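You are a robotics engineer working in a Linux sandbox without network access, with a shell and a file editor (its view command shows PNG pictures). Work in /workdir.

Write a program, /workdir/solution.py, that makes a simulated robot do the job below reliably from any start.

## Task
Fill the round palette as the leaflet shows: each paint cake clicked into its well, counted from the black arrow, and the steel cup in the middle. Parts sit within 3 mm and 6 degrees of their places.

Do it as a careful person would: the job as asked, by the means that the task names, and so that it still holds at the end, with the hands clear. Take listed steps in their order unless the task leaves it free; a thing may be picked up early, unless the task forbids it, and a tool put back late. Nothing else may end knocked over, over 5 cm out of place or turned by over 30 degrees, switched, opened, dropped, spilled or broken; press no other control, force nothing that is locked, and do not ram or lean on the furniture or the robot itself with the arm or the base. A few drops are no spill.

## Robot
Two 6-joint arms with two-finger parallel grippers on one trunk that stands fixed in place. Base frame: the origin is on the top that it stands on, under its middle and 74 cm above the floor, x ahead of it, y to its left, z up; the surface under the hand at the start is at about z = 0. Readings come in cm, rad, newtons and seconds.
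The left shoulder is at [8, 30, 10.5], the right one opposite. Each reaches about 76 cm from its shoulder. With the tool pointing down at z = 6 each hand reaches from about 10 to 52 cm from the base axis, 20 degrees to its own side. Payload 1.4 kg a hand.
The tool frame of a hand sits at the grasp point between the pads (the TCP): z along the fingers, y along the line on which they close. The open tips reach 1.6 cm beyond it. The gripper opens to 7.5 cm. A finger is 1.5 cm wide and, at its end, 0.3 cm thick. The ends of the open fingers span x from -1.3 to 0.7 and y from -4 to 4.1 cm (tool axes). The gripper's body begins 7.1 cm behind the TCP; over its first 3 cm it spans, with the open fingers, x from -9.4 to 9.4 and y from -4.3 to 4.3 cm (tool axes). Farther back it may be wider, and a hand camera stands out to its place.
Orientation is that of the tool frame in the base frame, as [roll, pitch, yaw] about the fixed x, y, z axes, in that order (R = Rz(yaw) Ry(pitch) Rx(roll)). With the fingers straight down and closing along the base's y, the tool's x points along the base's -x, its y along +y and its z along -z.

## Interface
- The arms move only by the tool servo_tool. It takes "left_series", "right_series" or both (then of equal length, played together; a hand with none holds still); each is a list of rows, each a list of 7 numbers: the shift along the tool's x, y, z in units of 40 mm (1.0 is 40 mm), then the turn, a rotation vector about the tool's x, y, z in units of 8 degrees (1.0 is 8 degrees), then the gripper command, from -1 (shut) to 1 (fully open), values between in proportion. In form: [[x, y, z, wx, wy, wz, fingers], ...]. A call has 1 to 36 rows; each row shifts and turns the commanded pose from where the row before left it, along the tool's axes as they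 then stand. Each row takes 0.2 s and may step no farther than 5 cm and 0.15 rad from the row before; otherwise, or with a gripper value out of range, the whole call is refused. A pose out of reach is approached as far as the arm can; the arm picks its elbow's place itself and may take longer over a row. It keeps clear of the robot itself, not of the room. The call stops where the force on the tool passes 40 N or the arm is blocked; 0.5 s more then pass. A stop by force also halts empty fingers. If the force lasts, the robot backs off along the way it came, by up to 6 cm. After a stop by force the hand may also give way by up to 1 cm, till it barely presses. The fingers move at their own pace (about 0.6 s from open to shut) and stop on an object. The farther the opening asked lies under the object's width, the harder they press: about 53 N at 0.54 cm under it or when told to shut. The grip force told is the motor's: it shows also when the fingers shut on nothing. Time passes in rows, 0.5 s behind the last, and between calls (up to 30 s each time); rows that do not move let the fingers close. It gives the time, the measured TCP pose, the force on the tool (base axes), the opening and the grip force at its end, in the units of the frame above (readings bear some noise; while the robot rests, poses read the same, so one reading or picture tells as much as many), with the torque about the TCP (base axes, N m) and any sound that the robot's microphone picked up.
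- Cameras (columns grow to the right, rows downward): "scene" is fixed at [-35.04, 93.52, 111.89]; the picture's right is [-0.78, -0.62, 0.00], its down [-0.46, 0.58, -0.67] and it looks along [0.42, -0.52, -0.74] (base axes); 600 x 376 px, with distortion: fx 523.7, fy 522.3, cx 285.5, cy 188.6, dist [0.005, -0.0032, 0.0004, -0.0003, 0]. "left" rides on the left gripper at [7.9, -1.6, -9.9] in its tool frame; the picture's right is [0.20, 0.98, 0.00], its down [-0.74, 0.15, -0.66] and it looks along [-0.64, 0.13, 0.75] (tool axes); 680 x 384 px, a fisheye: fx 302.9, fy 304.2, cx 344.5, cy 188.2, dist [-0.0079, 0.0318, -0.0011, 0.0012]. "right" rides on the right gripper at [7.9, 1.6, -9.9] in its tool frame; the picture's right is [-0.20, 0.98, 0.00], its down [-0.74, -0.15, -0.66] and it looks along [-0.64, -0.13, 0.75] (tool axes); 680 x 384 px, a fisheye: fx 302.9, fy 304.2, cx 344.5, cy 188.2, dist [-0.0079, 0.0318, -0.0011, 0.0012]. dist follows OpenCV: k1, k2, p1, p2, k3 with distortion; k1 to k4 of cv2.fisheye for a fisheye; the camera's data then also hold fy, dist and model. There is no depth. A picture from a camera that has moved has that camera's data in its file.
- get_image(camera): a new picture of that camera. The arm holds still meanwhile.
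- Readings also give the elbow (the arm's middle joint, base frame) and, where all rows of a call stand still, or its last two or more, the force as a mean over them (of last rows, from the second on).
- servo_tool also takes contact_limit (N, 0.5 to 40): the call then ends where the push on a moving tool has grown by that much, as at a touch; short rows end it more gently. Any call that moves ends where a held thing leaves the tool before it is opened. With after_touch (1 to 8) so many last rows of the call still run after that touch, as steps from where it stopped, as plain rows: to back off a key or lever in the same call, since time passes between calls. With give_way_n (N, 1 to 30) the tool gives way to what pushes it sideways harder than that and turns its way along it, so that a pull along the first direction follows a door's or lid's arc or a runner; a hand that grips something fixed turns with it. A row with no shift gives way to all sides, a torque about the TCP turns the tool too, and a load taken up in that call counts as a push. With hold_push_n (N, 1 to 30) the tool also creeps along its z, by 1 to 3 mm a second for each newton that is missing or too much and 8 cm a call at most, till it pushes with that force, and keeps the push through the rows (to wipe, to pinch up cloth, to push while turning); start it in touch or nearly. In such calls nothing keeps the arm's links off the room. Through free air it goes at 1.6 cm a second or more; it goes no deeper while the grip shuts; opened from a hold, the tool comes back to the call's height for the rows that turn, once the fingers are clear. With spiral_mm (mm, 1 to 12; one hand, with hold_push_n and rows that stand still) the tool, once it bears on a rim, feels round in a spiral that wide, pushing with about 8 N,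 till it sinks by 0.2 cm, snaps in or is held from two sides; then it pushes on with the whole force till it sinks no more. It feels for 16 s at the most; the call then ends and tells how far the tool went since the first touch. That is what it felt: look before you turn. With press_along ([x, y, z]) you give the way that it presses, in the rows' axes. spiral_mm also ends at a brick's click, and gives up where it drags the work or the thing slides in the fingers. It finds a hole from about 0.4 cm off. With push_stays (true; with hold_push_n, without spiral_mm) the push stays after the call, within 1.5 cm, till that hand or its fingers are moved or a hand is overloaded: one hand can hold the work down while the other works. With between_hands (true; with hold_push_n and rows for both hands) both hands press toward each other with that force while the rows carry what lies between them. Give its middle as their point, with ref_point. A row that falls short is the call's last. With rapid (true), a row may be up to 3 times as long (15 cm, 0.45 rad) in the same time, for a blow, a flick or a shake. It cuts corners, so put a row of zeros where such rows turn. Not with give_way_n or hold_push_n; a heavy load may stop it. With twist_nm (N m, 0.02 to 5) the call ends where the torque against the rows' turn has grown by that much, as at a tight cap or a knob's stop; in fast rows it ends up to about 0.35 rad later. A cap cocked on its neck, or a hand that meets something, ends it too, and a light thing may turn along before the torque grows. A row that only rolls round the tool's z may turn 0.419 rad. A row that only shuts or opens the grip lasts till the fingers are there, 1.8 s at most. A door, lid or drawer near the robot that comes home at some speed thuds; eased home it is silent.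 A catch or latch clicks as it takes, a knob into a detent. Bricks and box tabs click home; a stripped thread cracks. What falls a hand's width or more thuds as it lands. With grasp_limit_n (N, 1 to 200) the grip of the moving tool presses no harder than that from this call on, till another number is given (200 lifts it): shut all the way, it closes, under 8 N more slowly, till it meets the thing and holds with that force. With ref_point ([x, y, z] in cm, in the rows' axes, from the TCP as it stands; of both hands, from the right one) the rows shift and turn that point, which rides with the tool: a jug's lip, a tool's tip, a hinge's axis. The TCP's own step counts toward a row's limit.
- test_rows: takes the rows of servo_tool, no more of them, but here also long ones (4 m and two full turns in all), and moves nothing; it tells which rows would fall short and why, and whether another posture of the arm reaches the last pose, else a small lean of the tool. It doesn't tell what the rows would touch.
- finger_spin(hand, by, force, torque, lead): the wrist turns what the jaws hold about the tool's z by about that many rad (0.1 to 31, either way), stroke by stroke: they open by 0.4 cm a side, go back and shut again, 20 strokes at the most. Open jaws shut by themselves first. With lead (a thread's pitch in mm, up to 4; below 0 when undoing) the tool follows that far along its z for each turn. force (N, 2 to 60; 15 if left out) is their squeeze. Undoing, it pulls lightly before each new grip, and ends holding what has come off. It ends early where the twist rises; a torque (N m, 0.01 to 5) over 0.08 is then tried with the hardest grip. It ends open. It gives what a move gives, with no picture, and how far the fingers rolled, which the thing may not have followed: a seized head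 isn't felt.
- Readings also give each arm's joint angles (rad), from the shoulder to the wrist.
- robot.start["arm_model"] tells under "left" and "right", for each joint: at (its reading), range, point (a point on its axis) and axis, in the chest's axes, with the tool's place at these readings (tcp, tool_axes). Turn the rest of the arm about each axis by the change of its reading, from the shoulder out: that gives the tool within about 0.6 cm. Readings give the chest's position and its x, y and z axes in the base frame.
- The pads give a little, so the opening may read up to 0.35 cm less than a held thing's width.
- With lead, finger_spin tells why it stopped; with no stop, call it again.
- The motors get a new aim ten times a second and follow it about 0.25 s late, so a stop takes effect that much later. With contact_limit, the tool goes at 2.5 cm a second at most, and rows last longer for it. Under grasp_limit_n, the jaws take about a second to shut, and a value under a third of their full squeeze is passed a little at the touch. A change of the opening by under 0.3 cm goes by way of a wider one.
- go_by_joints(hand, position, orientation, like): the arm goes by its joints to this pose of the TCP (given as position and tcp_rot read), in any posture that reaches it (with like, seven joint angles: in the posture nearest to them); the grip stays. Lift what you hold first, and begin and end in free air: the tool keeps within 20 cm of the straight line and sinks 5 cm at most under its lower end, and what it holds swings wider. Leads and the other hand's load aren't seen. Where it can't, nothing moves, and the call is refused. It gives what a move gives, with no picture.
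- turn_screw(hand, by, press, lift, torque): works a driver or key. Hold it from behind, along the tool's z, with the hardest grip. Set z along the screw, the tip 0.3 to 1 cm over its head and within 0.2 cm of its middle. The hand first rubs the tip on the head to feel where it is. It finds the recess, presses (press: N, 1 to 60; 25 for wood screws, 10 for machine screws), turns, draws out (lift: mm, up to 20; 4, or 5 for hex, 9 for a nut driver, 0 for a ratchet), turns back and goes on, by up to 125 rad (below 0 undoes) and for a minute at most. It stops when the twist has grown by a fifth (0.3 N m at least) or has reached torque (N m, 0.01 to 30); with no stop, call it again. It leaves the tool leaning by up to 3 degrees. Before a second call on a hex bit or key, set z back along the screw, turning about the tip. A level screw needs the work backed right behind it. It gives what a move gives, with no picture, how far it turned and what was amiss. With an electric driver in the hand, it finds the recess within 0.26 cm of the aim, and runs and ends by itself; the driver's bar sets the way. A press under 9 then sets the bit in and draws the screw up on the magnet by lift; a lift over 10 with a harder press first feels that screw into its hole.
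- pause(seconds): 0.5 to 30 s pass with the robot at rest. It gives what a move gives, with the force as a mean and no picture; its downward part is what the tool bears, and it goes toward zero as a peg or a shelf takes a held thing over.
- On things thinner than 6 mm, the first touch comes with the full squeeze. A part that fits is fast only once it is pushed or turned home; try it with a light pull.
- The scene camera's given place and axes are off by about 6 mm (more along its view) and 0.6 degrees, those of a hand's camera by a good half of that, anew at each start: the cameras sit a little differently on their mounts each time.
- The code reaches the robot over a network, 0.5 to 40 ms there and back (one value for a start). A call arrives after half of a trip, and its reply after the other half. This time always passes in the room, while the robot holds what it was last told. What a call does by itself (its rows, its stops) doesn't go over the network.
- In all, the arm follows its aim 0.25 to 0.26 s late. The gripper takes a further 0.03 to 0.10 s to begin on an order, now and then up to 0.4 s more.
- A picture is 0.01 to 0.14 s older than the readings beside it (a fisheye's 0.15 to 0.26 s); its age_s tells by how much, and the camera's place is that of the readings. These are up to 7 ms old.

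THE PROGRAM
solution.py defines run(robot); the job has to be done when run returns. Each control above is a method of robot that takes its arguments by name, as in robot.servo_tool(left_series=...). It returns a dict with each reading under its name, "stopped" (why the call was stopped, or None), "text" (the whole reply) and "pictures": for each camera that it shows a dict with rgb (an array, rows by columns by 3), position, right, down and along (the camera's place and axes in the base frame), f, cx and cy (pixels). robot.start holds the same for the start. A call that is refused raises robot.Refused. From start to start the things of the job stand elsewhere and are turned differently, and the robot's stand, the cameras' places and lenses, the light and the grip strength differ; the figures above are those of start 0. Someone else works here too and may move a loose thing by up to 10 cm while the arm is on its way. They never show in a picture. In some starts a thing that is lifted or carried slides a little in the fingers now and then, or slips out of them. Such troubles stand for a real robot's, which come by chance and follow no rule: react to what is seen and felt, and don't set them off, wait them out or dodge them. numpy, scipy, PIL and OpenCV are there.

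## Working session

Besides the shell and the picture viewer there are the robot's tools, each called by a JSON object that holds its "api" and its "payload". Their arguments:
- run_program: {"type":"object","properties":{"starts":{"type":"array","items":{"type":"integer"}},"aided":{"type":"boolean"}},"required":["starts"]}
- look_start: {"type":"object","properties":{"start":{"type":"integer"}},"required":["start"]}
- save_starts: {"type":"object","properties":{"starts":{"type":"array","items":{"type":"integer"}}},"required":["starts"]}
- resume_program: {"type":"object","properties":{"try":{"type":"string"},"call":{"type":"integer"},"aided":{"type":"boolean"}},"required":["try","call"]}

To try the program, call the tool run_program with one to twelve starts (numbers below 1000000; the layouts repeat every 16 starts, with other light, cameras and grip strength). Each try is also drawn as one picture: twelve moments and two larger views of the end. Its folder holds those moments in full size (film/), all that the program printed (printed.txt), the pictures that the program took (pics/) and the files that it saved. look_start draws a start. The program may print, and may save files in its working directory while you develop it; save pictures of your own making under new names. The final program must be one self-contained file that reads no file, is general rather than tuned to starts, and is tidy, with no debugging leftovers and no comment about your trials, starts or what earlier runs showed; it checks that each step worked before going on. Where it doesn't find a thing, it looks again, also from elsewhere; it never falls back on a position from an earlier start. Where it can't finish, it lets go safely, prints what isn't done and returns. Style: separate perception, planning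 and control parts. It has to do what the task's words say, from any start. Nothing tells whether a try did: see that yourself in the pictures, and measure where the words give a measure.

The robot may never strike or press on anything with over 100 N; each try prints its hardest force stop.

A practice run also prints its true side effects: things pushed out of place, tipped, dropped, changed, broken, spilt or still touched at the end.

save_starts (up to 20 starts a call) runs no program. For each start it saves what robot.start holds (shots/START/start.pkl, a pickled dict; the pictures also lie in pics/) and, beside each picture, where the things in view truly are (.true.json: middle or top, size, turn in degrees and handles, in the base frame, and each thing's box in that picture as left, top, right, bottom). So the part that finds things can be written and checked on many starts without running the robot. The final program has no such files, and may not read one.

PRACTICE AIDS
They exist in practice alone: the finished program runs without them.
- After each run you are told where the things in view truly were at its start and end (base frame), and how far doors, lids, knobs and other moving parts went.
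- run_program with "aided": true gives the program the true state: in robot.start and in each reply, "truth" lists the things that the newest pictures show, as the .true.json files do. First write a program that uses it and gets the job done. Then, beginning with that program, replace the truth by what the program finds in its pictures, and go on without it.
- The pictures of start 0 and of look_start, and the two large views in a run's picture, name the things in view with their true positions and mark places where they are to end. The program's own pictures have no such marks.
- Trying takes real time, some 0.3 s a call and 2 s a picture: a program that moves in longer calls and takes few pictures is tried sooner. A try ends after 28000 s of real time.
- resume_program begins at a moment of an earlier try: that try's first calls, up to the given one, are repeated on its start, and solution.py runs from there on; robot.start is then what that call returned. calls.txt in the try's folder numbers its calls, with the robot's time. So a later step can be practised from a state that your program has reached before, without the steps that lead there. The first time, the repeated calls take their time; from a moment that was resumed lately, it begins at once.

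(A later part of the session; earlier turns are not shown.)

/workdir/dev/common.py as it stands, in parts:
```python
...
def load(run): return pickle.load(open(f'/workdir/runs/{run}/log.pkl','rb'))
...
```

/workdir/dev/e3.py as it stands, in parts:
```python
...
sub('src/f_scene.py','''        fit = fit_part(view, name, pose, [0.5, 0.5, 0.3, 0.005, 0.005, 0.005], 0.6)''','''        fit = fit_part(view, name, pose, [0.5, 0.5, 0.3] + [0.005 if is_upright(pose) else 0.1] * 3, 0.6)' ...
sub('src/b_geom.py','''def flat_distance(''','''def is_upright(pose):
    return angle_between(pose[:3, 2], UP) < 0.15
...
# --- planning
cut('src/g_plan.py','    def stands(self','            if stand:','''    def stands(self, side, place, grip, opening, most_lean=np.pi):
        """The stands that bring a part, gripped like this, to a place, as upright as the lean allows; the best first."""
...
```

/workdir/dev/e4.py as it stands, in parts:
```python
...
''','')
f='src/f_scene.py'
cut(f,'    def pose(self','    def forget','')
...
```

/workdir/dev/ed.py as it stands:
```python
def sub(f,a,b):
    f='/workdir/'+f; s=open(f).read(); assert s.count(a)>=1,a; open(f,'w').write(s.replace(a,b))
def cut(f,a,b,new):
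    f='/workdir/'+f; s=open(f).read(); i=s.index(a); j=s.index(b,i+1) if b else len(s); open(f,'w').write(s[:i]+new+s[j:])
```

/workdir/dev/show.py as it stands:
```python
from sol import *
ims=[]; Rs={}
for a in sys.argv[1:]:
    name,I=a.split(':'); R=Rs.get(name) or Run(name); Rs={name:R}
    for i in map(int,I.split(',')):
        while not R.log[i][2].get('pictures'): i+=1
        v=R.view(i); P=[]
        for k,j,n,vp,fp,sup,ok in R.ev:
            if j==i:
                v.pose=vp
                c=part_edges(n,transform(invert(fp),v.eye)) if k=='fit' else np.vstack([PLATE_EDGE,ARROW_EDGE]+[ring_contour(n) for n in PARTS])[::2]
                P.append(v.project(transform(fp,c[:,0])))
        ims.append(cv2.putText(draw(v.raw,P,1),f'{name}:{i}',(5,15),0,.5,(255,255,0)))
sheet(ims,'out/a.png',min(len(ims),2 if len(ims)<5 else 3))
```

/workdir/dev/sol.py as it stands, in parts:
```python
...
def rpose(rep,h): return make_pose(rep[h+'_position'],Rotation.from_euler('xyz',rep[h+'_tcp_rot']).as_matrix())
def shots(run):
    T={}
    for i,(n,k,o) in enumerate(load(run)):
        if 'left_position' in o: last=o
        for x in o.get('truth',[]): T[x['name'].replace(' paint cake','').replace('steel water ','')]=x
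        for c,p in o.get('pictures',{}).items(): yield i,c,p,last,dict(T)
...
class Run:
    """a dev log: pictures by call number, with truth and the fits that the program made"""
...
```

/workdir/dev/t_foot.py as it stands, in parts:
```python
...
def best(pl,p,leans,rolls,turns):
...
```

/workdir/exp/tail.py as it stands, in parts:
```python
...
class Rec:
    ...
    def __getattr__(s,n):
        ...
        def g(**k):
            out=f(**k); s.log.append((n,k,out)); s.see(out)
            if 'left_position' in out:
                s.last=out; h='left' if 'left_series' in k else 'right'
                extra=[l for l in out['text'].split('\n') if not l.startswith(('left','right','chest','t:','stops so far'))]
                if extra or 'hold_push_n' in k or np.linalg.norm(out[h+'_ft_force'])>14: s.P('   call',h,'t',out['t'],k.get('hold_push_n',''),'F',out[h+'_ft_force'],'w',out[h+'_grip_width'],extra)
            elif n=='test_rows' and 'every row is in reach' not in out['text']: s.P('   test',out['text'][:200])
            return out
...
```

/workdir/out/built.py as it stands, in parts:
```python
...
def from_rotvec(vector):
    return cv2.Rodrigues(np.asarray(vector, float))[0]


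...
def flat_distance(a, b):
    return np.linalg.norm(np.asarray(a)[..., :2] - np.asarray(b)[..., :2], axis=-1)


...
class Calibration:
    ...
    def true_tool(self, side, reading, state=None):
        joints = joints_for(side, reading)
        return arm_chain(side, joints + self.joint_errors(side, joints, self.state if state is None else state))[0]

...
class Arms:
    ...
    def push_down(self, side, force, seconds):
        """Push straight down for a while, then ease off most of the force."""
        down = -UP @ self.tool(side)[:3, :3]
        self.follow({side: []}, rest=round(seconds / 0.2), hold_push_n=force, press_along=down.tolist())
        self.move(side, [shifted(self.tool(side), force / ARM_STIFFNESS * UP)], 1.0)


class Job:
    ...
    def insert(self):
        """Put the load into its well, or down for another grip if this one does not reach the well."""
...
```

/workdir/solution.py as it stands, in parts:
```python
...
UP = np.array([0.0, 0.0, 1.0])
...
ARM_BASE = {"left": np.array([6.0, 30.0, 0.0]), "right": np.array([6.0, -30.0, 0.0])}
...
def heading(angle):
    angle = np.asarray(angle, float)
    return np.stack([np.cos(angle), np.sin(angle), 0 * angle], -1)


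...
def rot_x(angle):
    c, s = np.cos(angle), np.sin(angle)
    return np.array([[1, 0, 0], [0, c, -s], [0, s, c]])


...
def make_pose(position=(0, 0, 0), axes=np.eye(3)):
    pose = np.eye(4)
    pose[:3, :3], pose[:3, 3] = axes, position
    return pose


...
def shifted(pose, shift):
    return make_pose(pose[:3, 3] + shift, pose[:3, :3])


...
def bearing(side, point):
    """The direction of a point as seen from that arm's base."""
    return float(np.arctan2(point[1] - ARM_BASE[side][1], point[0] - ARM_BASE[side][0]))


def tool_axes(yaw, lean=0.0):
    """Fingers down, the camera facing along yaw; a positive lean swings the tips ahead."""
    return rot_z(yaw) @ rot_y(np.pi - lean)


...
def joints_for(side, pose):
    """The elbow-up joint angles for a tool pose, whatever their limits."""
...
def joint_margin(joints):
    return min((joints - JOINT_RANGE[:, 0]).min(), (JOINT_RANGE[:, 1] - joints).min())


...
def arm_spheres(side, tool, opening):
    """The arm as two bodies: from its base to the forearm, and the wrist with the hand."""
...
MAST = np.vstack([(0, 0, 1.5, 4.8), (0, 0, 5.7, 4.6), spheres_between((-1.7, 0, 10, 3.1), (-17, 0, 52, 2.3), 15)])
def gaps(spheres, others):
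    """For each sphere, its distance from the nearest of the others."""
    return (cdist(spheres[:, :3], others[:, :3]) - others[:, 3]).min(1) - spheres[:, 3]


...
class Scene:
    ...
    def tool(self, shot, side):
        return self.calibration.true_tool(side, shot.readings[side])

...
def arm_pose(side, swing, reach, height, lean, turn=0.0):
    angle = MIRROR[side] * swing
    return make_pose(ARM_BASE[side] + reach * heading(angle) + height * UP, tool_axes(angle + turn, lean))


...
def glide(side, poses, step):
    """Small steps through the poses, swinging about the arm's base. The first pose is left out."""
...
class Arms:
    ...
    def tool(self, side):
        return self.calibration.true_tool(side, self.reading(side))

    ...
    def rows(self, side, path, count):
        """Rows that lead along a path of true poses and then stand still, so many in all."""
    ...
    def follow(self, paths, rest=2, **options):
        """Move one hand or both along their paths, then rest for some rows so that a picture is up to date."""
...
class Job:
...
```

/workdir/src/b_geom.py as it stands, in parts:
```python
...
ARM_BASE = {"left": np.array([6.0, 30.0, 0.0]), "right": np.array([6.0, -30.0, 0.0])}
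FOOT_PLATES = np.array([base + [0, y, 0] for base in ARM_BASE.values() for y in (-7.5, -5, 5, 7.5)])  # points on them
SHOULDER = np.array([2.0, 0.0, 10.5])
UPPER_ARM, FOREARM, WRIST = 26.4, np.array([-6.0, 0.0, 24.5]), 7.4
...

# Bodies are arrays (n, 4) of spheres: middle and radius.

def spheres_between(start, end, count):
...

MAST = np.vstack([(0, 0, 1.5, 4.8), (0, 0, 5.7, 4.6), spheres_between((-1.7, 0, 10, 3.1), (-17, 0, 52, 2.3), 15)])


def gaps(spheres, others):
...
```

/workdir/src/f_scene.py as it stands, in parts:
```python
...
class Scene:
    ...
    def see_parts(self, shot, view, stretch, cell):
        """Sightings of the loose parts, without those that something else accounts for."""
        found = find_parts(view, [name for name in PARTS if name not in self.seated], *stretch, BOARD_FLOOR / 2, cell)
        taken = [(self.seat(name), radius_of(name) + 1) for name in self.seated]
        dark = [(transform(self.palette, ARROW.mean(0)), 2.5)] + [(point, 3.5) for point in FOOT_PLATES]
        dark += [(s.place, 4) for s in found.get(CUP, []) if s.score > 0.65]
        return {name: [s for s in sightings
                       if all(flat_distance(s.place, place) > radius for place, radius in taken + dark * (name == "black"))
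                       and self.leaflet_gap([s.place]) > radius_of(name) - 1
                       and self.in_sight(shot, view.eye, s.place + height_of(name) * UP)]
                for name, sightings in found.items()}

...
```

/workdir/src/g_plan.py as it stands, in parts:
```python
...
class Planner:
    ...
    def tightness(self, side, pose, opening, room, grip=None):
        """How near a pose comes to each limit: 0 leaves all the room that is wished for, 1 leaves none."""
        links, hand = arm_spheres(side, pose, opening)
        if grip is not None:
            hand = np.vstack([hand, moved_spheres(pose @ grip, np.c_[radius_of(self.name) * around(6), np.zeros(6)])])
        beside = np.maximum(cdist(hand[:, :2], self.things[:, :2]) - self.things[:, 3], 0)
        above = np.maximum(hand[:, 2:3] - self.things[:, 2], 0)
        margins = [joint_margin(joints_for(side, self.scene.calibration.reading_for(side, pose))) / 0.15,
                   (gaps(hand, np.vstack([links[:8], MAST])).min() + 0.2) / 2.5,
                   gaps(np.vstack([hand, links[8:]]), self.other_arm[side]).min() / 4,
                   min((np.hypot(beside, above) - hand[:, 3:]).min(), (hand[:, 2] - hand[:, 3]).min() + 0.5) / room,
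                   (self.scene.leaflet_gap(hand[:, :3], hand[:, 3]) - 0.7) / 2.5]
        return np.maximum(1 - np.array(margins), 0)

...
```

{"api": "run_program", "payload": {"starts": [0], "aided": true}}

```text
start 0: the program ran to its end; ended at 14 s after 514 calls; force stops 0; side effects: none; picture: runs/018_start0/film.png
truly, at the start (base frame, cm): round palette middle [28.4, 24.4, 1.0], turned -95.0 degrees; steel water cup middle [34.6, -13.5, 1.8], turned -100.0 degrees; yellow paint cake middle [52.5, -6.6, 0.9], turned 93.0 degrees; orange paint cake middle [11.8, 46.9, 0.9], turned -144.0 degrees; red paint cake middle [34.8, 6.7, 1.5], turned 151.0 degrees; pink paint cake middle [38.5, 40.9, 1.5], turned -145.0 degrees; purple paint cake middle [43.5, 26.7, 0.9], turned 114.0 degrees; blue paint cake middle [22.5, 4.8, 1.5], turned -11.0 degrees; teal paint cake middle [13.6, 30.2, 0.9], turned 113.0 degrees; green paint cake middle [12.3, 2.1, 0.9], turned 110.0 degrees; brown paint cake middle [21.8, 58.2, 0.9], turned 144.0 degrees; black paint cake middle [43.8, 33.9, 0.9], turned 19.0 degrees; white paint cake middle [43.8, 61.3, 0.9], turned 179.0 degrees; colour wheel leaflet middle [58.5, 24.7, 13.3], turned -90.0 degrees; first cake board middle [31.5, 46.0, 0.5], turned -90.0 degrees; second cake board middle [31.5, 2.0, 0.5], turned -90.0 degrees
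truly, at the end (base frame, cm): round palette middle [28.4, 24.4, 1.0], turned -95.0 degrees; steel water cup middle [34.6, -13.5, 1.8], turned -100.0 degrees; yellow paint cake middle [52.5, -6.6, 0.9], turned 93.0 degrees; orange paint cake middle [11.8, 46.9, 0.9], turned -144.0 degrees; red paint cake middle [34.8, 6.7, 1.5], turned 151.0 degrees; pink paint cake middle [38.5, 40.9, 1.5], turned -145.0 degrees; purple paint cake middle [43.5, 26.7, 0.9], turned 114.0 degrees; blue paint cake middle [22.5, 4.8, 1.5], turned -11.0 degrees; teal paint cake middle [13.6, 30.2, 0.9], turned 113.0 degrees; green paint cake middle [12.3, 2.1, 0.9], turned 110.0 degrees; brown paint cake middle [21.8, 58.2, 0.9], turned 144.0 degrees; black paint cake middle [43.8, 33.9, 0.9], turned 19.0 degrees; white paint cake middle [43.8, 61.3, 0.9], turned 179.0 degrees; colour wheel leaflet middle [58.5, 24.7, 13.3], turned -90.0 degrees; first cake board middle [31.5, 46.0, 0.5], turned -90.0 degrees; second cake board middle [31.5, 2.0, 0.5], turned -90.0 degrees
-5.0 -14:11.0 -13:11.0 -12:11.0 -11:11.0 -10:11.0 -9:11.0 -8:11.0 -6:11.0 -3:11.0 0:11.0 3:11.0 6:11.0 8:11.0 9:11.0 10:11.0 11:11.0 12:11.0 13:11.0 14:11.0
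-3.5 -14:11.0 -13:11.0 -12:11.0 -11:11.0 -10:11.0 -9:11.0 -8:11.0 -6:11.0 6:11.0 8:11.0 9:11.0 10:11.0 11:11.0 12:11.0 13:11.0 14:11.0
-2.0 -14:11.0 -13:11.0 -12:11.0 -11:11.0 -10:11.0 -9:11.0 -8:11.0 -6:11.0 6:11.0 8:11.0 9:11.0 10:11.0 11:11.0 12:11.0 13:11.0 14:11.0
 0.0 -14:11.0 -13:11.0 -12:11.0 -11:11.0 -10:11.0 -9:11.0 -8:11.0 -6:11.0 6:11.0 8:11.0 9:11.0 10:11.0 11:11.0 12:11.0 13:11.0 14:11.0
 1.0 -14:11.0 -13:11.0 -12:11.0 -11:11.0 -10:11.0 -9:11.0 -8:11.0 -6:11.0 6:11.0 8:11.0 9:11.0 10:11.0 11:11.0 12:11.0 13:11.0 14:11.0
 2.0 -14:11.0 -13:11.0 -12:11.0 -11:11.0 -10:11.0 -9:11.0 -8:11.0 -6:11.0 6:11.0 8:11.0 9:11.0 10:11.0 11:11.0 12:11.0 13:11.0 14:11.0
 3.0 -14:11.0 -13:11.0 -12:11.0 -11:11.0 -10:11.0 -9:11.0 -8:11.0 -6:11.0 6:11.0 8:11.0 9:11.0 10:11.0 11:11.0 12:11.0 13:11.0 14:11.0
 4.0 -14:11.0 -13:11.0 -12:11.0 -11:11.0 -10:11.0 -9:11.0 -8:11.0 -6:11.0 -3:11.0 3:11.0 6:11.0 8:11.0 9:11.0 10:11.0 11:11.0 12:11.0 13:11.0 14:11.0
 5.0 -14:11.0 -13:11.0 -12:11.0 -11:11.0 -10:11.0 -9:11.0 -8:11.0 -6:11.0 -3:11.0 0:11.0 3:11.0 6:11.0 8:11.0 9:11.0 10:11.0 11:11.0 12:11.0 13:11.0 14:11.0
 6.0 -14:11.0 -13:11.0 -12:11.0 -11:11.0 -10:11.0 -9:11.0 -8:11.0 -6:11.0 -3:11.0 0:11.0 3:11.0 6:11.0 8:11.0 9:11.0 10:11.0 11:11.0 12:11.0 13:11.0 14:11.0
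```

```bash
cd /workdir && python - <<'E'
import pickle
o=pickle.load(open('runs/018_start0/foot.pkl','rb'))
for r in o[::25]: print(r[:3],r[3][:250])
E
head -c 600 runs/018_start0/calls.txt; ls runs/018_start0
```

```text
(-5, -14, 11) right hand would fall short: row 5, 6, 7, 8, 9, 10, 11, 12, 13, 14 (row 5: joint 4 at its end (1 is at the shoulder); short by 2.5 cm and 0.192 rad; another posture of the arm reaches the last pose)
(-3.5, -8, 11) right hand would fall short: row 7, 8, 9, 10, 11, 12, 13, 14, 15, 22, 23, 24, 25, 26, 27, 28, 29, 30, 31, 32 (row 7: joint 4 at its end (1 is at the shoulder); short by 2.7 cm and 0.244 rad; no clear posture reaches the last pose from here; it does w
(-2, 14, 11) right hand would fall short: row 4, 6, 7, 8, 9 (row 4: joint 4 at its end (1 is at the shoulder); short by 1.1 cm and 0.035 rad; no clear posture reaches the last pose from here; it does with the tool turned by [-0.209, 0.122, -0.087] rad about the b
(1, 6, 11) right hand would fall short: row 4, 6, 7, 8, 18, 19, 20, 21, 22, 23, 24, 25, 26, 27, 28 (row 4: joint 4 at its end (1 is at the shoulder); short by 1.9 cm and 0.07 rad; no clear posture reaches the last pose from here)
(3, -13, 11) right hand would fall short: row 4, 5, 6, 7, 8, 9, 10, 11, 12 (row 4: joint 4 at its end (1 is at the shoulder); short by 1.3 cm and 0.122 rad; another posture of the arm reaches the last pose)
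(4, 6, 11) right hand would fall short: row 3, 4 (row 3: joint 4 at its end (1 is at the shoulder); short by 3.6 cm and 0.122 rad; no clear posture reaches the last pose from here)
(5, 13, 11) right hand would fall short: row 3, 4, 5 (row 3: joint 4 at its end (1 is at the shoulder); short by 4.4 cm and 0.122 rad; another posture of the arm reaches the last pose)
1 2.2 s servo_tool
2 2.2 s test_rows
3 2.2 s test_rows
4 2.3 s test_rows
5 2.3 s test_rows
6 2.3 s test_rows
7 2.4 s test_rows
8 2.4 s test_rows
9 2.4 s test_rows
10 2.4 s test_rows
11 2.4 s test_rows
12 2.5 s test_rows
13 2.5 s test_rows
14 2.5 s test_rows
15 2.5 s test_rows
16 2.5 s test_rows
17 2.6 s test_rows
18 2.6 s test_rows
19 2.6 s test_rows
20 2.6 s test_rows
21 2.7 s test_rows
22 2.7 s test_rows
23 2.7 s test_rows
24 2.7 s test_rows
25 2.8 s test_rows
26 2.8 s test_rows
27 2.8 s test_rows
28 2.8 s test_rows
29 2.8 s test_rows
30 2.9 s test_rows
31 2.9 s test_rows
32 2.9 s test_rows
calls.txt
film
film.png
foot.pkl
pics
printed.txt
solution.py
```

```bash
cd /workdir && cat > exp/foot.py <<'E'


def run(robot):
    import pickle
    job=Job(robot); A=job.arms; side='right'; out=[]
    A.asked_openings[side]=0
    A.follow({side:glide(side,[A.tool(side),arm_pose(side,0,18,10,0)],3.5)})
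    Z=np.arange(8.5,0,-.5)
    def P(p,o,z):
        axes=tool_axes(bearing(side,p)+o[1],o[0])@rot_x(o[2]); return make_pose(p+z*UP-axes@[0.1,0,1.6],axes)
    def q(p,o):
        m=9
        for z in (8.5,.5):
            t=P(p,o,z); l,h=arm_spheres(side,t,0); m=min(m,joint_margin(joints_for(side,t))/.1,gaps(h[2:][h[2:,3]>.5],np.vstack([l[:8],MAST])).min()/3,1)
        return m-.05*abs(o[0])-.05*abs(o[2])
    for x in (-5,-3.5,0,1,2,3,4,5,6):
        for y in (-14,-13,-12,-11,-10,-9,-8,-6,-3,0,3,6,8,9,10,11,12,13,14):
            if np.hypot(x,y)<5: continue
            p=ARM_BASE[side]+[x,y,0]; best=(99,'')
            O=sorted(itertools.product((-.3,0,.3),(-1.5,-.8,0.8,1.5),(-.7,-.35,0,.35,.7)),key=lambda o:-q(p,o))
            for o in O[:3]:
                poses=[P(p,o,z) for z in Z]
                way=glide(side,[A.tool(side),shifted(poses[0],5*heading(bearing(side,p))),poses[0]],6)
                way=way[::-1][::len(way)//16+1][::-1]; path=way+poses
                t=robot.test_rows(right_series=A.rows(side,path,len(path)))['text']
                m=re.search(r'row ([\d, ]+)',t); bad=[int(k)-1-len(way) for k in m.group(1).split(',')] if m and 'every row' not in t else []
                k=len(Z)
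                while k-1 in bad and k>0: k-=1
                z=0 if k==len(Z) else Z[k]
                if z<best[0]: best=(z,t)
                if z==0: break
            out.append((x,y,*best))
    pickle.dump(out,open('foot.pkl','wb'))
    Y=sorted({o[1] for o in out}); D={o[:2]:o[2] for o in out}
    print('    ',*['%4d'%y for y in Y])
    for x in sorted({o[0] for o in out}): print('%4.1f'%x,*['%4.1f'%D.get((x,y),np.nan) for y in Y])
E
cat src/*.py exp/foot.py > solution.py
```

```text
(no output)
```

{"api": "run_program", "payload": {"starts": [0], "aided": true}}

```text
start 0: the program ran to its end; ended at 13 s after 307 calls; force stops 0; side effects: none; picture: runs/019_start0/film.png
truly, at the start (base frame, cm): round palette middle [28.4, 24.4, 1.0], turned -95.0 degrees; steel water cup middle [34.6, -13.5, 1.8], turned -100.0 degrees; yellow paint cake middle [52.5, -6.6, 0.9], turned 93.0 degrees; orange paint cake middle [11.8, 46.9, 0.9], turned -144.0 degrees; red paint cake middle [34.8, 6.7, 1.5], turned 151.0 degrees; pink paint cake middle [38.5, 40.9, 1.5], turned -145.0 degrees; purple paint cake middle [43.5, 26.7, 0.9], turned 114.0 degrees; blue paint cake middle [22.5, 4.8, 1.5], turned -11.0 degrees; teal paint cake middle [13.6, 30.2, 0.9], turned 113.0 degrees; green paint cake middle [12.3, 2.1, 0.9], turned 110.0 degrees; brown paint cake middle [21.8, 58.2, 0.9], turned 144.0 degrees; black paint cake middle [43.8, 33.9, 0.9], turned 19.0 degrees; white paint cake middle [43.8, 61.3, 0.9], turned 179.0 degrees; colour wheel leaflet middle [58.5, 24.7, 13.3], turned -90.0 degrees; first cake board middle [31.5, 46.0, 0.5], turned -90.0 degrees; second cake board middle [31.5, 2.0, 0.5], turned -90.0 degrees
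truly, at the end (base frame, cm): round palette middle [28.4, 24.4, 1.0], turned -95.0 degrees; steel water cup middle [34.6, -13.5, 1.8], turned -100.0 degrees; yellow paint cake middle [52.5, -6.6, 0.9], turned 93.0 degrees; orange paint cake middle [11.8, 46.9, 0.9], turned -144.0 degrees; red paint cake middle [34.8, 6.7, 1.5], turned 151.0 degrees; pink paint cake middle [38.5, 40.9, 1.5], turned -145.0 degrees; purple paint cake middle [43.5, 26.7, 0.9], turned 114.0 degrees; blue paint cake middle [22.5, 4.8, 1.5], turned -11.0 degrees; teal paint cake middle [13.6, 30.2, 0.9], turned 113.0 degrees; green paint cake middle [12.3, 2.1, 0.9], turned 110.0 degrees; brown paint cake middle [21.8, 58.2, 0.9], turned 144.0 degrees; black paint cake middle [43.8, 33.9, 0.9], turned 19.0 degrees; white paint cake middle [43.8, 61.3, 0.9], turned 179.0 degrees; colour wheel leaflet middle [58.5, 24.7, 13.3], turned -90.0 degrees; first cake board middle [31.5, 46.0, 0.5], turned -90.0 degrees; second cake board middle [31.5, 2.0, 0.5], turned -90.0 degrees
      -14  -13  -12  -11  -10   -9   -8   -6   -3    0    3    6    8    9   10   11   12   13   14
-5.0  0.0  0.0  0.0  0.0  0.0  0.0  0.0  5.0  3.0  8.0  8.5  0.0  3.5  0.0  0.5  0.0  0.0  0.0  0.0
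-3.5  0.0  0.0  0.0  0.0  5.0  5.5  5.5  5.5  nan  nan  nan  5.5  5.5  5.5  5.5  2.0  0.0  0.0  0.0
 0.0  0.0  0.0  0.0  5.5  5.5  5.5  5.5  5.5  nan  nan  nan  5.5  5.5  5.5  5.5  5.5  5.0  0.5  0.0
 1.0  0.0  0.0  0.0  5.0  5.5  5.5  5.5  5.5  nan  nan  nan  5.5  5.5  5.5  5.5  5.5  4.0  0.0  0.0
 2.0  0.0  0.0  0.0  1.5  5.5  5.5  5.5  5.5  nan  nan  nan  5.5  5.5  5.5  5.5  5.5  0.0  0.0  0.0
 3.0  0.0  0.0  0.0  0.0  4.5  5.5  5.5  8.0  nan  nan  nan  5.5  5.5  5.5  5.5  5.0  0.0  0.0  0.0
 4.0  0.0  0.0  0.0  0.0  0.5  3.5  5.0  5.5  0.0  nan  0.0  5.5  5.5  5.5  5.0  0.0  0.0  0.0  0.0
 5.0  0.0  0.0  0.0  0.0  0.0  0.0  0.0  0.0  0.0  0.0  0.0  0.0  0.0  0.0  0.0  0.0  0.0  0.0  0.0
 6.0  0.0  0.0  0.0  0.0  0.0  0.0  0.0  0.0  0.0  0.0  0.0  0.0  0.0  0.0  0.0  0.0  0.0  0.0  0.0
```

```bash
cd /workdir && cat > /tmp/x.py <<'E'
import sys; sys.path.insert(0,'/workdir/dev')
from sol import *
R=Run('017_start102')
for i in range(71,82):
    n,k,o=R.log[i]
    if n=='servo_tool': print(i,len(k['right_series']),o['t'],o['right_position'],o['right_ft_force'],o['right_grip_width'],o['right_finger_force'],[l for l in o['text'].split('\n') if not l.startswith(('left','right','chest','t:','stops so far'))])
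E
python /tmp/x.py; python dev/show.py 017_start102:73,83,85,87; grep -v "   pal" runs/017_start102/out.txt | awk '$1>=151 && $1<=222' | cut -c1-170
```

```text
72 9 101.8 [13.57, -38.42, 3.68] [-1.0, 0.4, 2.0] 4.84 0.0 []
74 4 102.7 [13.61, -38.45, 3.5] [-0.1, -1.2, 2.0] 4.84 0.0 []
75 2 103.5 [13.61, -38.44, 3.5] [-0.1, -0.8, 1.6] 4.84 0.0 []
76 2 104.2 [13.61, -38.44, 3.5] [-0.4, -0.6, 1.1] 4.84 0.1 []
77 2 104.9 [13.61, -38.44, 3.5] [-0.2, -2.4, 1.8] 4.84 0.0 []
78 2 105.6 [13.61, -38.43, 3.5] [-0.5, -1.0, 1.9] 4.84 0.1 []
79 4 107.1 [13.64, -38.44, 3.49] [1.1, -2.5, 1.6] 0.0 34.6 []
80 4 108.8 [13.72, -38.37, 3.49] [-1.4, 0.4, 0.2] 3.89 0.1 []
81 8 110.9 [13.55, -38.57, 9.24] [-0.4, 0.8, -1.8] 3.89 0.1 []
151   fallen red 20 [ 13.4  -38.17   1.28] tilt 0
151   leaflet [ 49.6 -15.6   0. ] pal [ 30.87 -10.76] 0.3 spots 988 cal [ 0.84  0.23  0.27  1.22  2.57  1.44  0.64 -0.02  0.07  0.87  0.44  0.51]
151   parts red:[ 13.4 -38.2] pink:[53.7 17.1] purple:[25.  13.7] blue:[ 35.5 -47.3] teal:[46.1 14.7] green:[44.3 -8.8] brown:[28.7  8.6] black:[ 43.3 -39.3] white:[11.6 
151 == pick red t 171.9 [ 13.4  -38.17   0.43]
159   fallen red 4 [ 13.42 -38.28   1.02] tilt 0
160    test right hand would fall short: row 6 (row 6: the arm would meet the robot's body; short by 5.0 cm and 0.0 rad; no clear posture reaches the last pose from here)
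161    test right hand would fall short: row 6 (row 6: the arm would meet the robot's body; short by 5.0 cm and 0.0 rad; no clear posture reaches the last pose from here)
162    test right hand would fall short: row 5 (row 5: the arm would meet the robot's body; short by 5.0 cm and 0.0 rad; no clear posture reaches the last pose from here)
163    test right hand would fall short: row 7 (row 7: the arm would meet the robot's body; short by 5.0 cm and 0.0 rad; no clear posture reaches the last pose from here)
164    test right hand would fall short: row 4 (row 4: the arm would meet the robot's body; short by 5.0 cm and 0.0 rad; no clear posture reaches the last pose from here)
165    test right hand would fall short: row 5 (row 5: the arm would meet the robot's body; short by 4.9 cm and 0.0 rad; no clear posture reaches the last pose from here)
166    test right hand would fall short: row 6 (row 6: the arm would meet the robot's body; short by 5.0 cm and 0.0 rad; no clear posture reaches the last pose from here)
167    test right hand would fall short: row 19 (row 19: the arm would meet the robot's body; short by 4.7 cm and 0.0 rad; no clear posture reaches the last pose from her
168    test right hand would fall short: row 4 (row 4: the arm would meet the robot's body; short by 5.0 cm and 0.0 rad; no clear posture reaches the last pose from here)
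169    test right hand would fall short: row 17 (row 17: the arm would meet the robot's body; short by 3.8 cm and 0.0 rad; no clear posture reaches the last pose from her
170    test right hand would fall short: row 8 (row 8: the arm would meet the robot's body; short by 4.7 cm and 0.0 rad; no clear posture reaches the last pose from here;
171    test right hand would fall short: row 5 (row 5: the arm would meet the robot's body; short by 5.0 cm and 0.0 rad; no clear posture reaches the last pose from here)
173   stand right lean -0.15 turn 0.98 cost 1.06 [0.  0.  6.5] err [-0.02  0.07 -0.03]
174   fit red [ 13.27 -38.38   0.32] [-0.  0.  1.] 76 0.78 True
176   fit red [ 13.29 -38.4    0.3 ] [-0.  0.  1.] 78 0.74 True
179 == insert red t 210.3
181   stand right lean -0.15 turn 0.00 cost 0.19 [0.  0.  6.5] err [ 0.19 -0.11  0.07]
182   fit red [-0.14 -0.01  2.47] [ 0.15 -0.   -0.99] 48 0.69 True
182   rel [ 0.29 -0.09  6.59]
184   fit red [-0.17 -0.02  2.49] [ 0.15 -0.   -0.99] 48 0.85 True
184   rel [-0.04 -0.16  1.12]
188    call right t 222.2 12 F [2.6, 1.8, 13.4] w 2.46 ['heard: snap']
192   fit red [ 30.8  -18.81   1.52] [ 0. -0.  1.] 76 0.59 True
192 == pick pink t 227.1 [53.72 17.13  0.3 ]
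195   stand left lean 0.30 turn 0.00 cost 0.35 [0.  0.  6.5] err [0.3  0.18 0.3 ]
196   fit pink [54.9  16.68 -0.19] [-0. -0.  1.] 84 0.81 True
198   stand left lean 0.45 turn 0.00 cost 0.36 [0.  0.  6.5] err [-0.34  0.14 -0.3 ]
199   fit pink [54.8  16.59 -0.2 ] [-0.  0.  1.] 84 0.79 True
201   fit pink [54.9  16.49 -0.38] [ 0. -0.  1.] 86 0.76 True
204 == insert pink t 245.6
206   stand left lean 0.45 turn 0.00 cost 0.18 [0.  0.  6.5] err [-0.1  -0.1   0.18]
207   fit pink [0.68 0.02 2.53] [-0.44  0.   -0.9 ] 59 0.86 True
207   rel [ 0.1  -0.15  6.52]
209   fit pink [0.68 0.02 2.53] [-0.44  0.   -0.9 ] 58 0.67 True
209   rel [0.09 0.3  0.75]
213    call left t 260.3 12 F [-0.5, 2.0, 12.2] w 2.46 []
215   fit pink [0.69 0.03 2.49] [-0.44  0.   -0.9 ] 58 0.78 True
215   rel [ 0.25 -0.07  0.63]
215 !! SETBACK it did not enter its well
216 == insert pink t 263.8
218   stand left lean 0.45 turn 0.00 cost 0.19 [0.  0.  6.5] err [-0.01  0.   -0.01]
219   fit pink [0.68 0.03 2.53] [-0.44 -0.   -0.9 ] 58 0.88 True
219   rel [ 0.09 -0.05  6.23]
221   fit pink [0.68 0.04 2.52] [-0.44 -0.   -0.9 ] 58 0.72 True
221   rel [-0.09  0.26  0.89]
```

View /workdir/out/a.png

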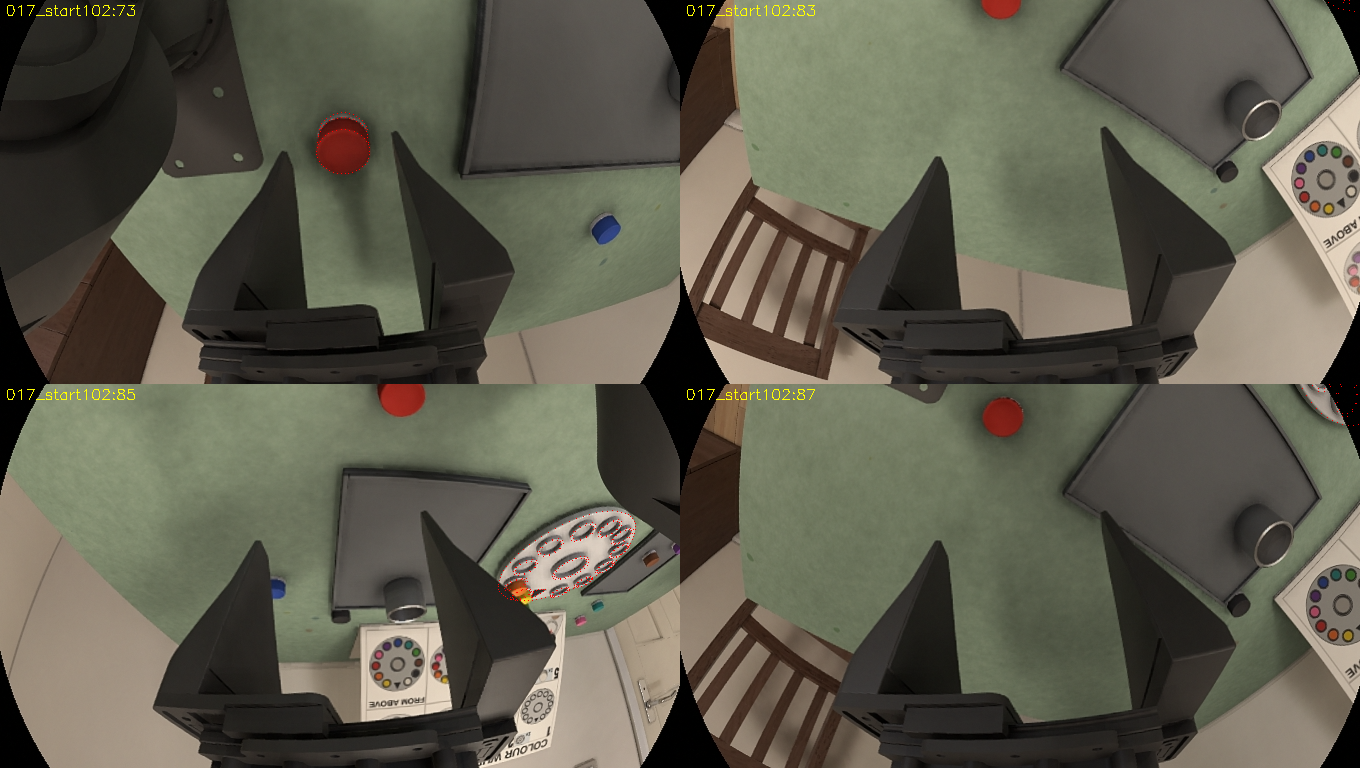

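```bash
cd /workdir && cat > dev/mk_tests.py <<'E'
from sol import *
D=[]; F=[]
for f in sorted(glob.glob('/workdir/runs/*/log2.pkl')):
    log=pickle.load(open(f,'rb'))[0]
    for i,(n,k,o) in enumerate(log):
        if n=='test_rows':
            side='left' if 'left_series' in k else 'right'; p=rpose(last,side); t=o['text']
            m=re.search(r'\(row (\d+): ([^;]*)',t); first=int(m.group(1)) if m else 99
            for j,r in enumerate(k[side+'_series'],1):
                p=p@make_pose(np.array(r[:3])*4,from_rotvec(np.radians(np.array(r[3:6])*8)))
                near=flat_distance(p[:3,3],ARM_BASE[side])<20 or p[0,3]<18
                if j==first and 'body' in m.group(2): D.append((f.split('/')[-2],i,side,p,(r[6]+1)*3.75,last[side+'_grip_width'],1,float(re.search(r'short by ([\d.]+)',t).group(1))))
                elif j<first and near: D.append((f.split('/')[-2],i,side,p,(r[6]+1)*3.75,last[side+'_grip_width'],0,0))
        elif n=='servo_tool' and 'hold_push_n' not in k:
            side='left' if 'left_series' in k else 'right'
            F.append((*(np.subtract(o[side+'_position'],last[side+'_position'])),*last[side+'_ft_force'],*o[side+'_ft_force']))
        if 'left_position' in o: last=o
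pickle.dump((D,np.array(F)),open('/workdir/out/tests.pkl','wb')); print(len(D),sum(d[6] for d in D))
E
python dev/mk_tests.py; cat > dev/t_foot2.py <<'E'
from sol import *
D,F=pickle.load(open('/workdir/out/tests.pkl','rb'))
d=F[(F[:,2]<-3)&(np.hypot(F[:,0],F[:,1])<3)]; g=np.linalg.norm(d[:,6:]-d[:,3:6],axis=1); print('descents',len(d),np.percentile(g,[50,90,99,100]),np.percentile(np.linalg.norm(d[:,6:],axis=1),[50,90,99,100]))
def cyl(h,C):
    return (np.hypot(np.maximum(cdist(h[:,:2],C[:,:2])-C[:,3],0),np.maximum(h[:,2:3]-C[:,2],0))-h[:,3:]).min()
def box(h,a,b,c):
    return min((np.linalg.norm(np.maximum(np.abs(h[:,:3]-B)-[a,b,c],0),axis=1)-h[:,3]).min() for B in ARM_BASE.values())
for which in (4,5):
  H=[arm_spheres(x[2],x[3],x[which]) for x in D]; y=np.array([x[6] for x in D])
  other=np.array([gaps(h,np.vstack([l[:8],MAST])).min() for l,h in H])
  for nm,f in [('stad %s %s'%(r,L),lambda h,r=r,L=L:cyl(h,np.array([[*(B[:2]+[0,y]),5.3,r] for B in ARM_BASE.values() for y in np.linspace(-L,L,7)]))) for r,L in((3.6,7.5),(4,7.5),(4,8))]+[('box %s %s %s'%(a,b,c),lambda h,a=a,b=b,c=c:box(h,a,b,c)) for a,b,c in ((3.6,10,5.3),(3.6,10.5,5.3),(3.6,10,6.5))]:
    G=np.array([f(h) for l,h in H]); m=other>2
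    print(which,nm,'neg',np.sort(G[y==0])[[0,2,5,10,20,40]],'pos',np.sort(G[(y==1)&m])[::-1][[0,1,2,4,8,12]])
  print('other: neg',np.sort(other[y==0])[[0,2,5,10,20,40,80]],'pos',np.sort(other[(y==1)&(G>1.5)]))
E
python dev/t_foot2.py
```

```text
8256 121
descents 1870 [ 4.98 10.1  18.19 28.31] [ 2.2   4.61  9.54 29.41]
4 stad 3.6 7.5 neg [0.34 0.43 0.76 1.28 1.52 1.89] pos [12.08  2.66  1.95  1.62  0.79  0.57]
4 stad 4 7.5 neg [-0.06  0.15  0.47  0.91  1.2   1.65] pos [11.71  2.27  1.75  1.24  0.39  0.27]
4 stad 4 8 neg [-0.35  0.05  0.13  0.63  1.02  1.5 ] pos [11.25  2.25  1.75  1.12  0.33  0.07]
4 box 3.6 10 5.3 neg [-0.4   0.32  0.93  1.24  1.53  1.92] pos [13.01  2.64  1.95  1.37  1.05  0.45]
4 box 3.6 10.5 5.3 neg [-0.74  0.32  0.81  0.95  1.43  1.84] pos [12.54  2.64  1.95  1.37  0.67  0.44]
4 box 3.6 10 6.5 neg [-0.4   0.08  0.21  0.63  0.95  1.2 ] pos [12.28  2.59  1.26  1.16  0.7   0.42]
other: neg [0.22 0.36 0.89 1.   1.2  1.39 1.66] pos [-0.78  0.15  0.16  0.32  0.59  0.6   0.6   0.69  0.7   0.71  0.73  0.75  0.82  0.84  0.88  0.91  0.96  0.96  1.02  1.11  1.16  1.16  1.17  1.17  1.42  1.43  1.55  1.68  1.71  1.78  1.83
  1.99  2.15  2.56]
5 stad 3.6 7.5 neg [0.34 0.64 0.74 1.18 1.43 1.73] pos [ 0.57  0.57  0.57  0.5   0.29 -0.19]
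5 stad 4 7.5 neg [-0.06  0.32  0.44  0.78  1.07  1.52] pos [ 0.28  0.27  0.19  0.17  0.06 -0.4 ]
5 stad 4 8 neg [-0.35  0.06  0.23  0.48  0.89  1.23] pos [ 0.08  0.04 -0.01 -0.02 -0.17 -0.4 ]
5 box 3.6 10 5.3 neg [-0.4   0.4   0.64  0.84  1.39  1.76] pos [1.56 1.05 1.02 0.74 0.22 0.06]
5 box 3.6 10.5 5.3 neg [-0.74  0.2   0.57  0.8   1.2   1.71] pos [ 1.06  0.67  0.63  0.34  0.06 -0.03]
5 box 3.6 10 6.5 neg [-0.4   0.12  0.31  0.37  0.53  0.88] pos [ 1.56  0.84  0.7   0.47  0.06 -0.2 ]
other: neg [0.22 0.36 0.52 0.79 0.94 1.15 1.43] pos [-0.78  0.16  0.27  0.27  0.32  0.34  0.35  0.38  0.52  0.58  0.6   0.6   0.77  0.79  0.85  0.85  0.98  0.99  1.03  1.05  1.08  1.08  1.08  1.12  1.16  1.17  1.26  1.27  1.33  1.49 11.02]
```

```bash
cd /workdir && python - <<'E'
import sys; sys.path.insert(0,'dev')
from ed import *
cut('src/b_geom.py','FOOT_PLATES =','SHOULDER = np','')
sub('src/b_geom.py','''# Bodies are arrays (n, 4) of spheres: middle and radius.
''','''# Bodies are arrays (n, 4) of spheres (middle and radius) or of posts that stand on the table (x, y, top and radius).
''')
sub('src/b_geom.py','''(-17, 0, 52, 2.3), 15)])
''','''(-17, 0, 52, 2.3), 15)])
ARM_FEET = np.array([[x, y + along, 5.3, 4.0] for x, y, _ in ARM_BASE.values() for along in np.linspace(-8, 8, 7)])
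''')
open('src/b_geom.py','a').write('''def post_gap(spheres, posts):
    """The least distance between any of the spheres and any of the posts."""
    beside = np.maximum(cdist(spheres[:, :2], posts[:, :2]) - posts[:, 3], 0)
    above = np.maximum(spheres[:, 2:3] - posts[:, 2], 0)
    return (np.hypot(beside, above) - spheres[:, 3:]).min()


''')
cut('src/g_plan.py','        beside = np.maximum(cdist(hand','        margins = ','')
sub('src/g_plan.py','min((np.hypot(beside, above) - hand[:, 3:]).min(), ','(post_gap(hand, ARM_FEET) - 0.5) / 1.8,\n                   min(post_gap(hand, self.things), ')
sub('src/f_scene.py','[(point, 3.5) for point in FOOT_PLATES]','[(foot, 3.5) for foot in ARM_FEET]')
E
cat > /tmp/x.py <<'E'
import sys; sys.path.insert(0,'/workdir/dev')
from sol import *
R=Run('017_start101')
cal=R.cal; txt=open('/workdir/runs/017_start101/out.txt').read(); m=re.search(r'cal \[(.*?)\]',txt); cal.state[:12]=np.radians(np.array(m.group(1).split(),float)); print(m.group(1))
for i in (149,155,161):
    p=rpose(R.rep[i-1],'right')
    for j,r in enumerate(R.log[i][1]['right_series'][:7],1):
        p=p@make_pose(np.array(r[:3])*4,from_rotvec(np.radians(np.array(r[3:6])*8)))
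        print('z%.1f %.2f/%.2f'%(p[2,3],*[post_gap(arm_spheres('right',q,4.8)[1],ARM_FEET) for q in (p,cal.true_tool('right',p))]),end=' | ')
    l,h=arm_spheres('right',p,4.8); print('self',gaps(h,np.vstack([l[:8],MAST])).min().round(2),R.rep[i]['right_position'])
E
python /tmp/x.py
```

```text
 1.43 -0.48  0.38 -1.28  0.54  0.06 -0.67 -0.05  0.51  1.76  0.12  0.59
z8.8 1.83/1.80 | z8.0 1.05/0.98 | z7.2 0.40/0.17 | z6.3 0.38/-0.20 | z5.5 0.35/-0.27 | z4.6 0.21/-0.33 | z3.7 0.08/-0.40 | self 3.12 [1.61, -17.14, 7.49]
z8.8 1.91/1.83 | z8.0 1.15/1.02 | z7.2 0.53/0.21 | z6.4 0.43/-0.20 | z5.6 0.33/-0.27 | z4.7 0.19/-0.33 | z3.8 0.05/-0.40 | self 3.22 [1.71, -16.76, 7.51]
z8.8 1.92/1.83 | z8.0 1.16/1.03 | z7.2 0.54/0.22 | z6.4 0.43/-0.20 | z5.6 0.30/-0.27 | z4.7 0.16/-0.33 | z3.8 0.03/-0.40 | self 3.22 [1.62, -16.78, 7.49]
```

```bash
cd /workdir && for d in runs/0{09,10,11,12,13,16}_*; do [ -f $d/out.txt ] && grep -B4 "SETBACK it does not show under the hand\|SETBACK it is not where" $d/out.txt | grep MOVED | sed "s|^|$d |" | cut -c6-110; done; ls -d runs/0{09,10,11,12,13,16}_* | wc -l; grep -l "MOVED \(colour\|round\|first\|second\)" runs/*/out.txt
```

```text
016_start18 142    MOVED blue [46.0, -1.8, 0.9] [45.0, 5.7, 0.9] 5.0 5.0 tilt 0
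016_start41 78    MOVED red [46.4, -17.6, 0.9] [47.9, -25.1, 0.9] 68.0 69.0 tilt 0
016_start45 71    MOVED red [27.6, -49.7, 0.9] [22.6, -44.2, 0.9] -7.0 -7.0 tilt 0
016_start46 136    MOVED blue [17.0, -35.8, 0.9] [7.7, -36.2, 0.9] 5.0 2.0 tilt 0
016_start47 33    MOVED yellow [8.3, 3.3, 0.9] [14.0, -2.9, 0.9] 55.0 55.0 tilt 0
45
runs/010_start2/out.txt
runs/010_start3/out.txt
runs/010_start9/out.txt
runs/013_start8/out.txt
runs/015_start15/out.txt
runs/015_start9/out.txt
```

```bash
cd /workdir && cat > /tmp/x.py <<'E'
import glob,re,numpy as np
n=0
for f in sorted(glob.glob('/workdir/runs/0*/out.txt')):
    if f.split('/')[-2][:3] in('014','015','017'): continue
    n+=1; L=open(f).read().split('\n'); state=''
    for l in L:
        if ' == ' in l: state=l.split()[2:4]
        m=re.search(r'MOVED (\w+)[\w ]* (\[.*?\]) (\[.*?\])',l)
        if m:
            a,b=np.array(eval(m[2])),np.array(eval(m[3]))
            if state[0]=='pick' and abs(a[2]-b[2])<.15 and np.linalg.norm(a-b)>1.5: print(f.split('/')[-2],state[1],m[1],a,b,np.linalg.norm(a-b).round(1))
print(n)
E
python /tmp/x.py; grep -h "MOVED \(colour\|round\|first\|second\)" runs/*/out.txt | cut -c1-120; ls shots/0/pics; python - <<'E'
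import json,glob,numpy as np
rng=np.random.default_rng(0); tot=[]
for s in range(16):
    T={}
    for f in glob.glob(f'/workdir/shots/{s}/pics/*.true.json'):
        J=json.load(open(f)); J=J if isinstance(J,list) else [v for v in J.values() if isinstance(v,list)][0]
        for x in J: T[x['name']]=np.array(x['centre'])
    P=[v for k,v in T.items() if 'paint' in k or 'cup' in k]; B=[v for k,v in T.items() if 'board' in k]
    for p in P:
        if p[2] in(1.5,2.4): tot.append((0,0,0)); continue
        a=rng.uniform(0,6.3,2000); q=p[:2]+rng.uniform(5,10,2000)[:,None]*np.c_[np.cos(a),np.sin(a)]
        ok=np.linalg.norm(q-T['round palette'][:2],axis=1)>14
        for o in P: ok&=np.linalg.norm(q-o[:2],axis=1)>4.5
        for b in B: ok&=(np.abs(q-b[:2])>[13,11]).any(1)
        q=q[ok]; d=np.hypot(q[:,0]-6,np.maximum(np.abs(np.abs(q[:,1])-30)-8,0))
        if len(q): tot.append(((d<5.3).mean(),(d<3).mean(),(np.hypot(*q.T)<6.5).mean()))
print(len(tot),np.mean(tot,0))
E
```

```text
009_start0 yellow yellow [52.5 -6.6  0.9] [59.1 -2.4  0.9] 7.8
009_start6 orange orange [45.3  6.2  0.9] [45.4  1.1  0.9] 5.1
010_start1 blue blue [ 37.  -42.6   1.5] [ 28.4 -43.2   1.5] 8.6
010_start5 purple purple [28.7 10.9  1.5] [34.2 15.3  1.5] 7.0
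011_start19 pink pink [34.5 37.6  0.9] [43.7 39.6  0.9] 9.4
011_start20 yellow cup [ 39.7 -30.1   2.4] [ 30.3 -28.9   2.4] 9.5
011_start30 purple purple [20.  19.2  0.9] [21.2 24.5  0.9] 5.4
012_start12 cup cup [ 32.6 -43.    8.7] [ 32.7 -21.1   8.7] 21.9
012_start15 purple purple [14.1  9.7  0.9] [17.1 16.7  0.9] 7.6
012_start2 cup cup [16.4 -1.1  8.2] [21.  -3.2  8.2] 5.1
012_start2 cup black [ 15.5 -14.7   0.9] [ 17.  -15.1   0.9] 1.6
013_start1 teal teal [51.5 13.3  7.8] [41.5 -5.1  7.8] 20.9
013_start10 black black [ 12.8 -17.9   0.9] [ 11.7 -11.    0.9] 7.0
013_start12 cup cup [ 32.3 -42.9   8.5] [ 32.2 -20.5   8.6] 22.4
013_start12 cup cup [ 33.  -27.1   2.9] [ 29.5 -32.1   2.9] 6.1
013_start3 brown brown [14.8 11.5  1.3] [ 4.9 11.4  1.3] 9.9
013_start5 green green [ 45.7 -17.6   0.9] [ 47.5 -11.6   0.9] 6.3
013_start5 cup cup [ 61.3 -45.9   2.3] [ 72.3 -62.1   2.3] 19.6
013_start8 cup yellow [44.4 -3.2  0.9] [45.6 -2.   0.9] 1.7
016_start18 blue blue [46.  -1.8  0.9] [45.   5.7  0.9] 7.6
016_start41 red red [ 46.4 -17.6   0.9] [ 47.9 -25.1   0.9] 7.6
016_start45 red red [ 27.6 -49.7   0.9] [ 22.6 -44.2   0.9] 7.4
016_start46 blue blue [ 17.  -35.8   0.9] [  7.7 -36.2   0.9] 9.3
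016_start47 yellow yellow [8.3 3.3 0.9] [14.  -2.9  0.9] 8.4
57
230    MOVED round palette [31.2, -6.6, 1.0] [31.3, -5.9, 4.5] -88.0 -87.0 tilt 23
232    MOVED round palette [31.3, -5.9, 4.5] [32.0, -5.3, 1.0] -87.0 -91.0 tilt 0
349    MOVED round palette [35.3, -2.0, 1.0] [35.8, -1.9, 1.0] -86.0 -87.0 tilt 0
333    MOVED colour wheel leaflet [59.0, 11.5, 13.3] [59.6, 10.7, 13.3] -88.0 -90.0 tilt 0
279    MOVED second cake board [31.5, -18.0, 0.5] [31.2, -17.5, 0.5] -90.0 -88.0 tilt 0
31    MOVED round palette [31.5, 14.0, 1.0] [26.7, 13.2, 1.0] -90.0 -90.0 tilt 0
155    MOVED colour wheel leaflet [59.2, 11.2, 13.3] [59.7, 11.5, 13.3] -89.0 -90.0 tilt 0
000_left.json
000_left.png
000_left.true.json
000_right.json
000_right.png
000_right.true.json
000_scene.json
000_scene.png
000_scene.true.json
188 [0.05302338 0.0241472  0.01264973]
```

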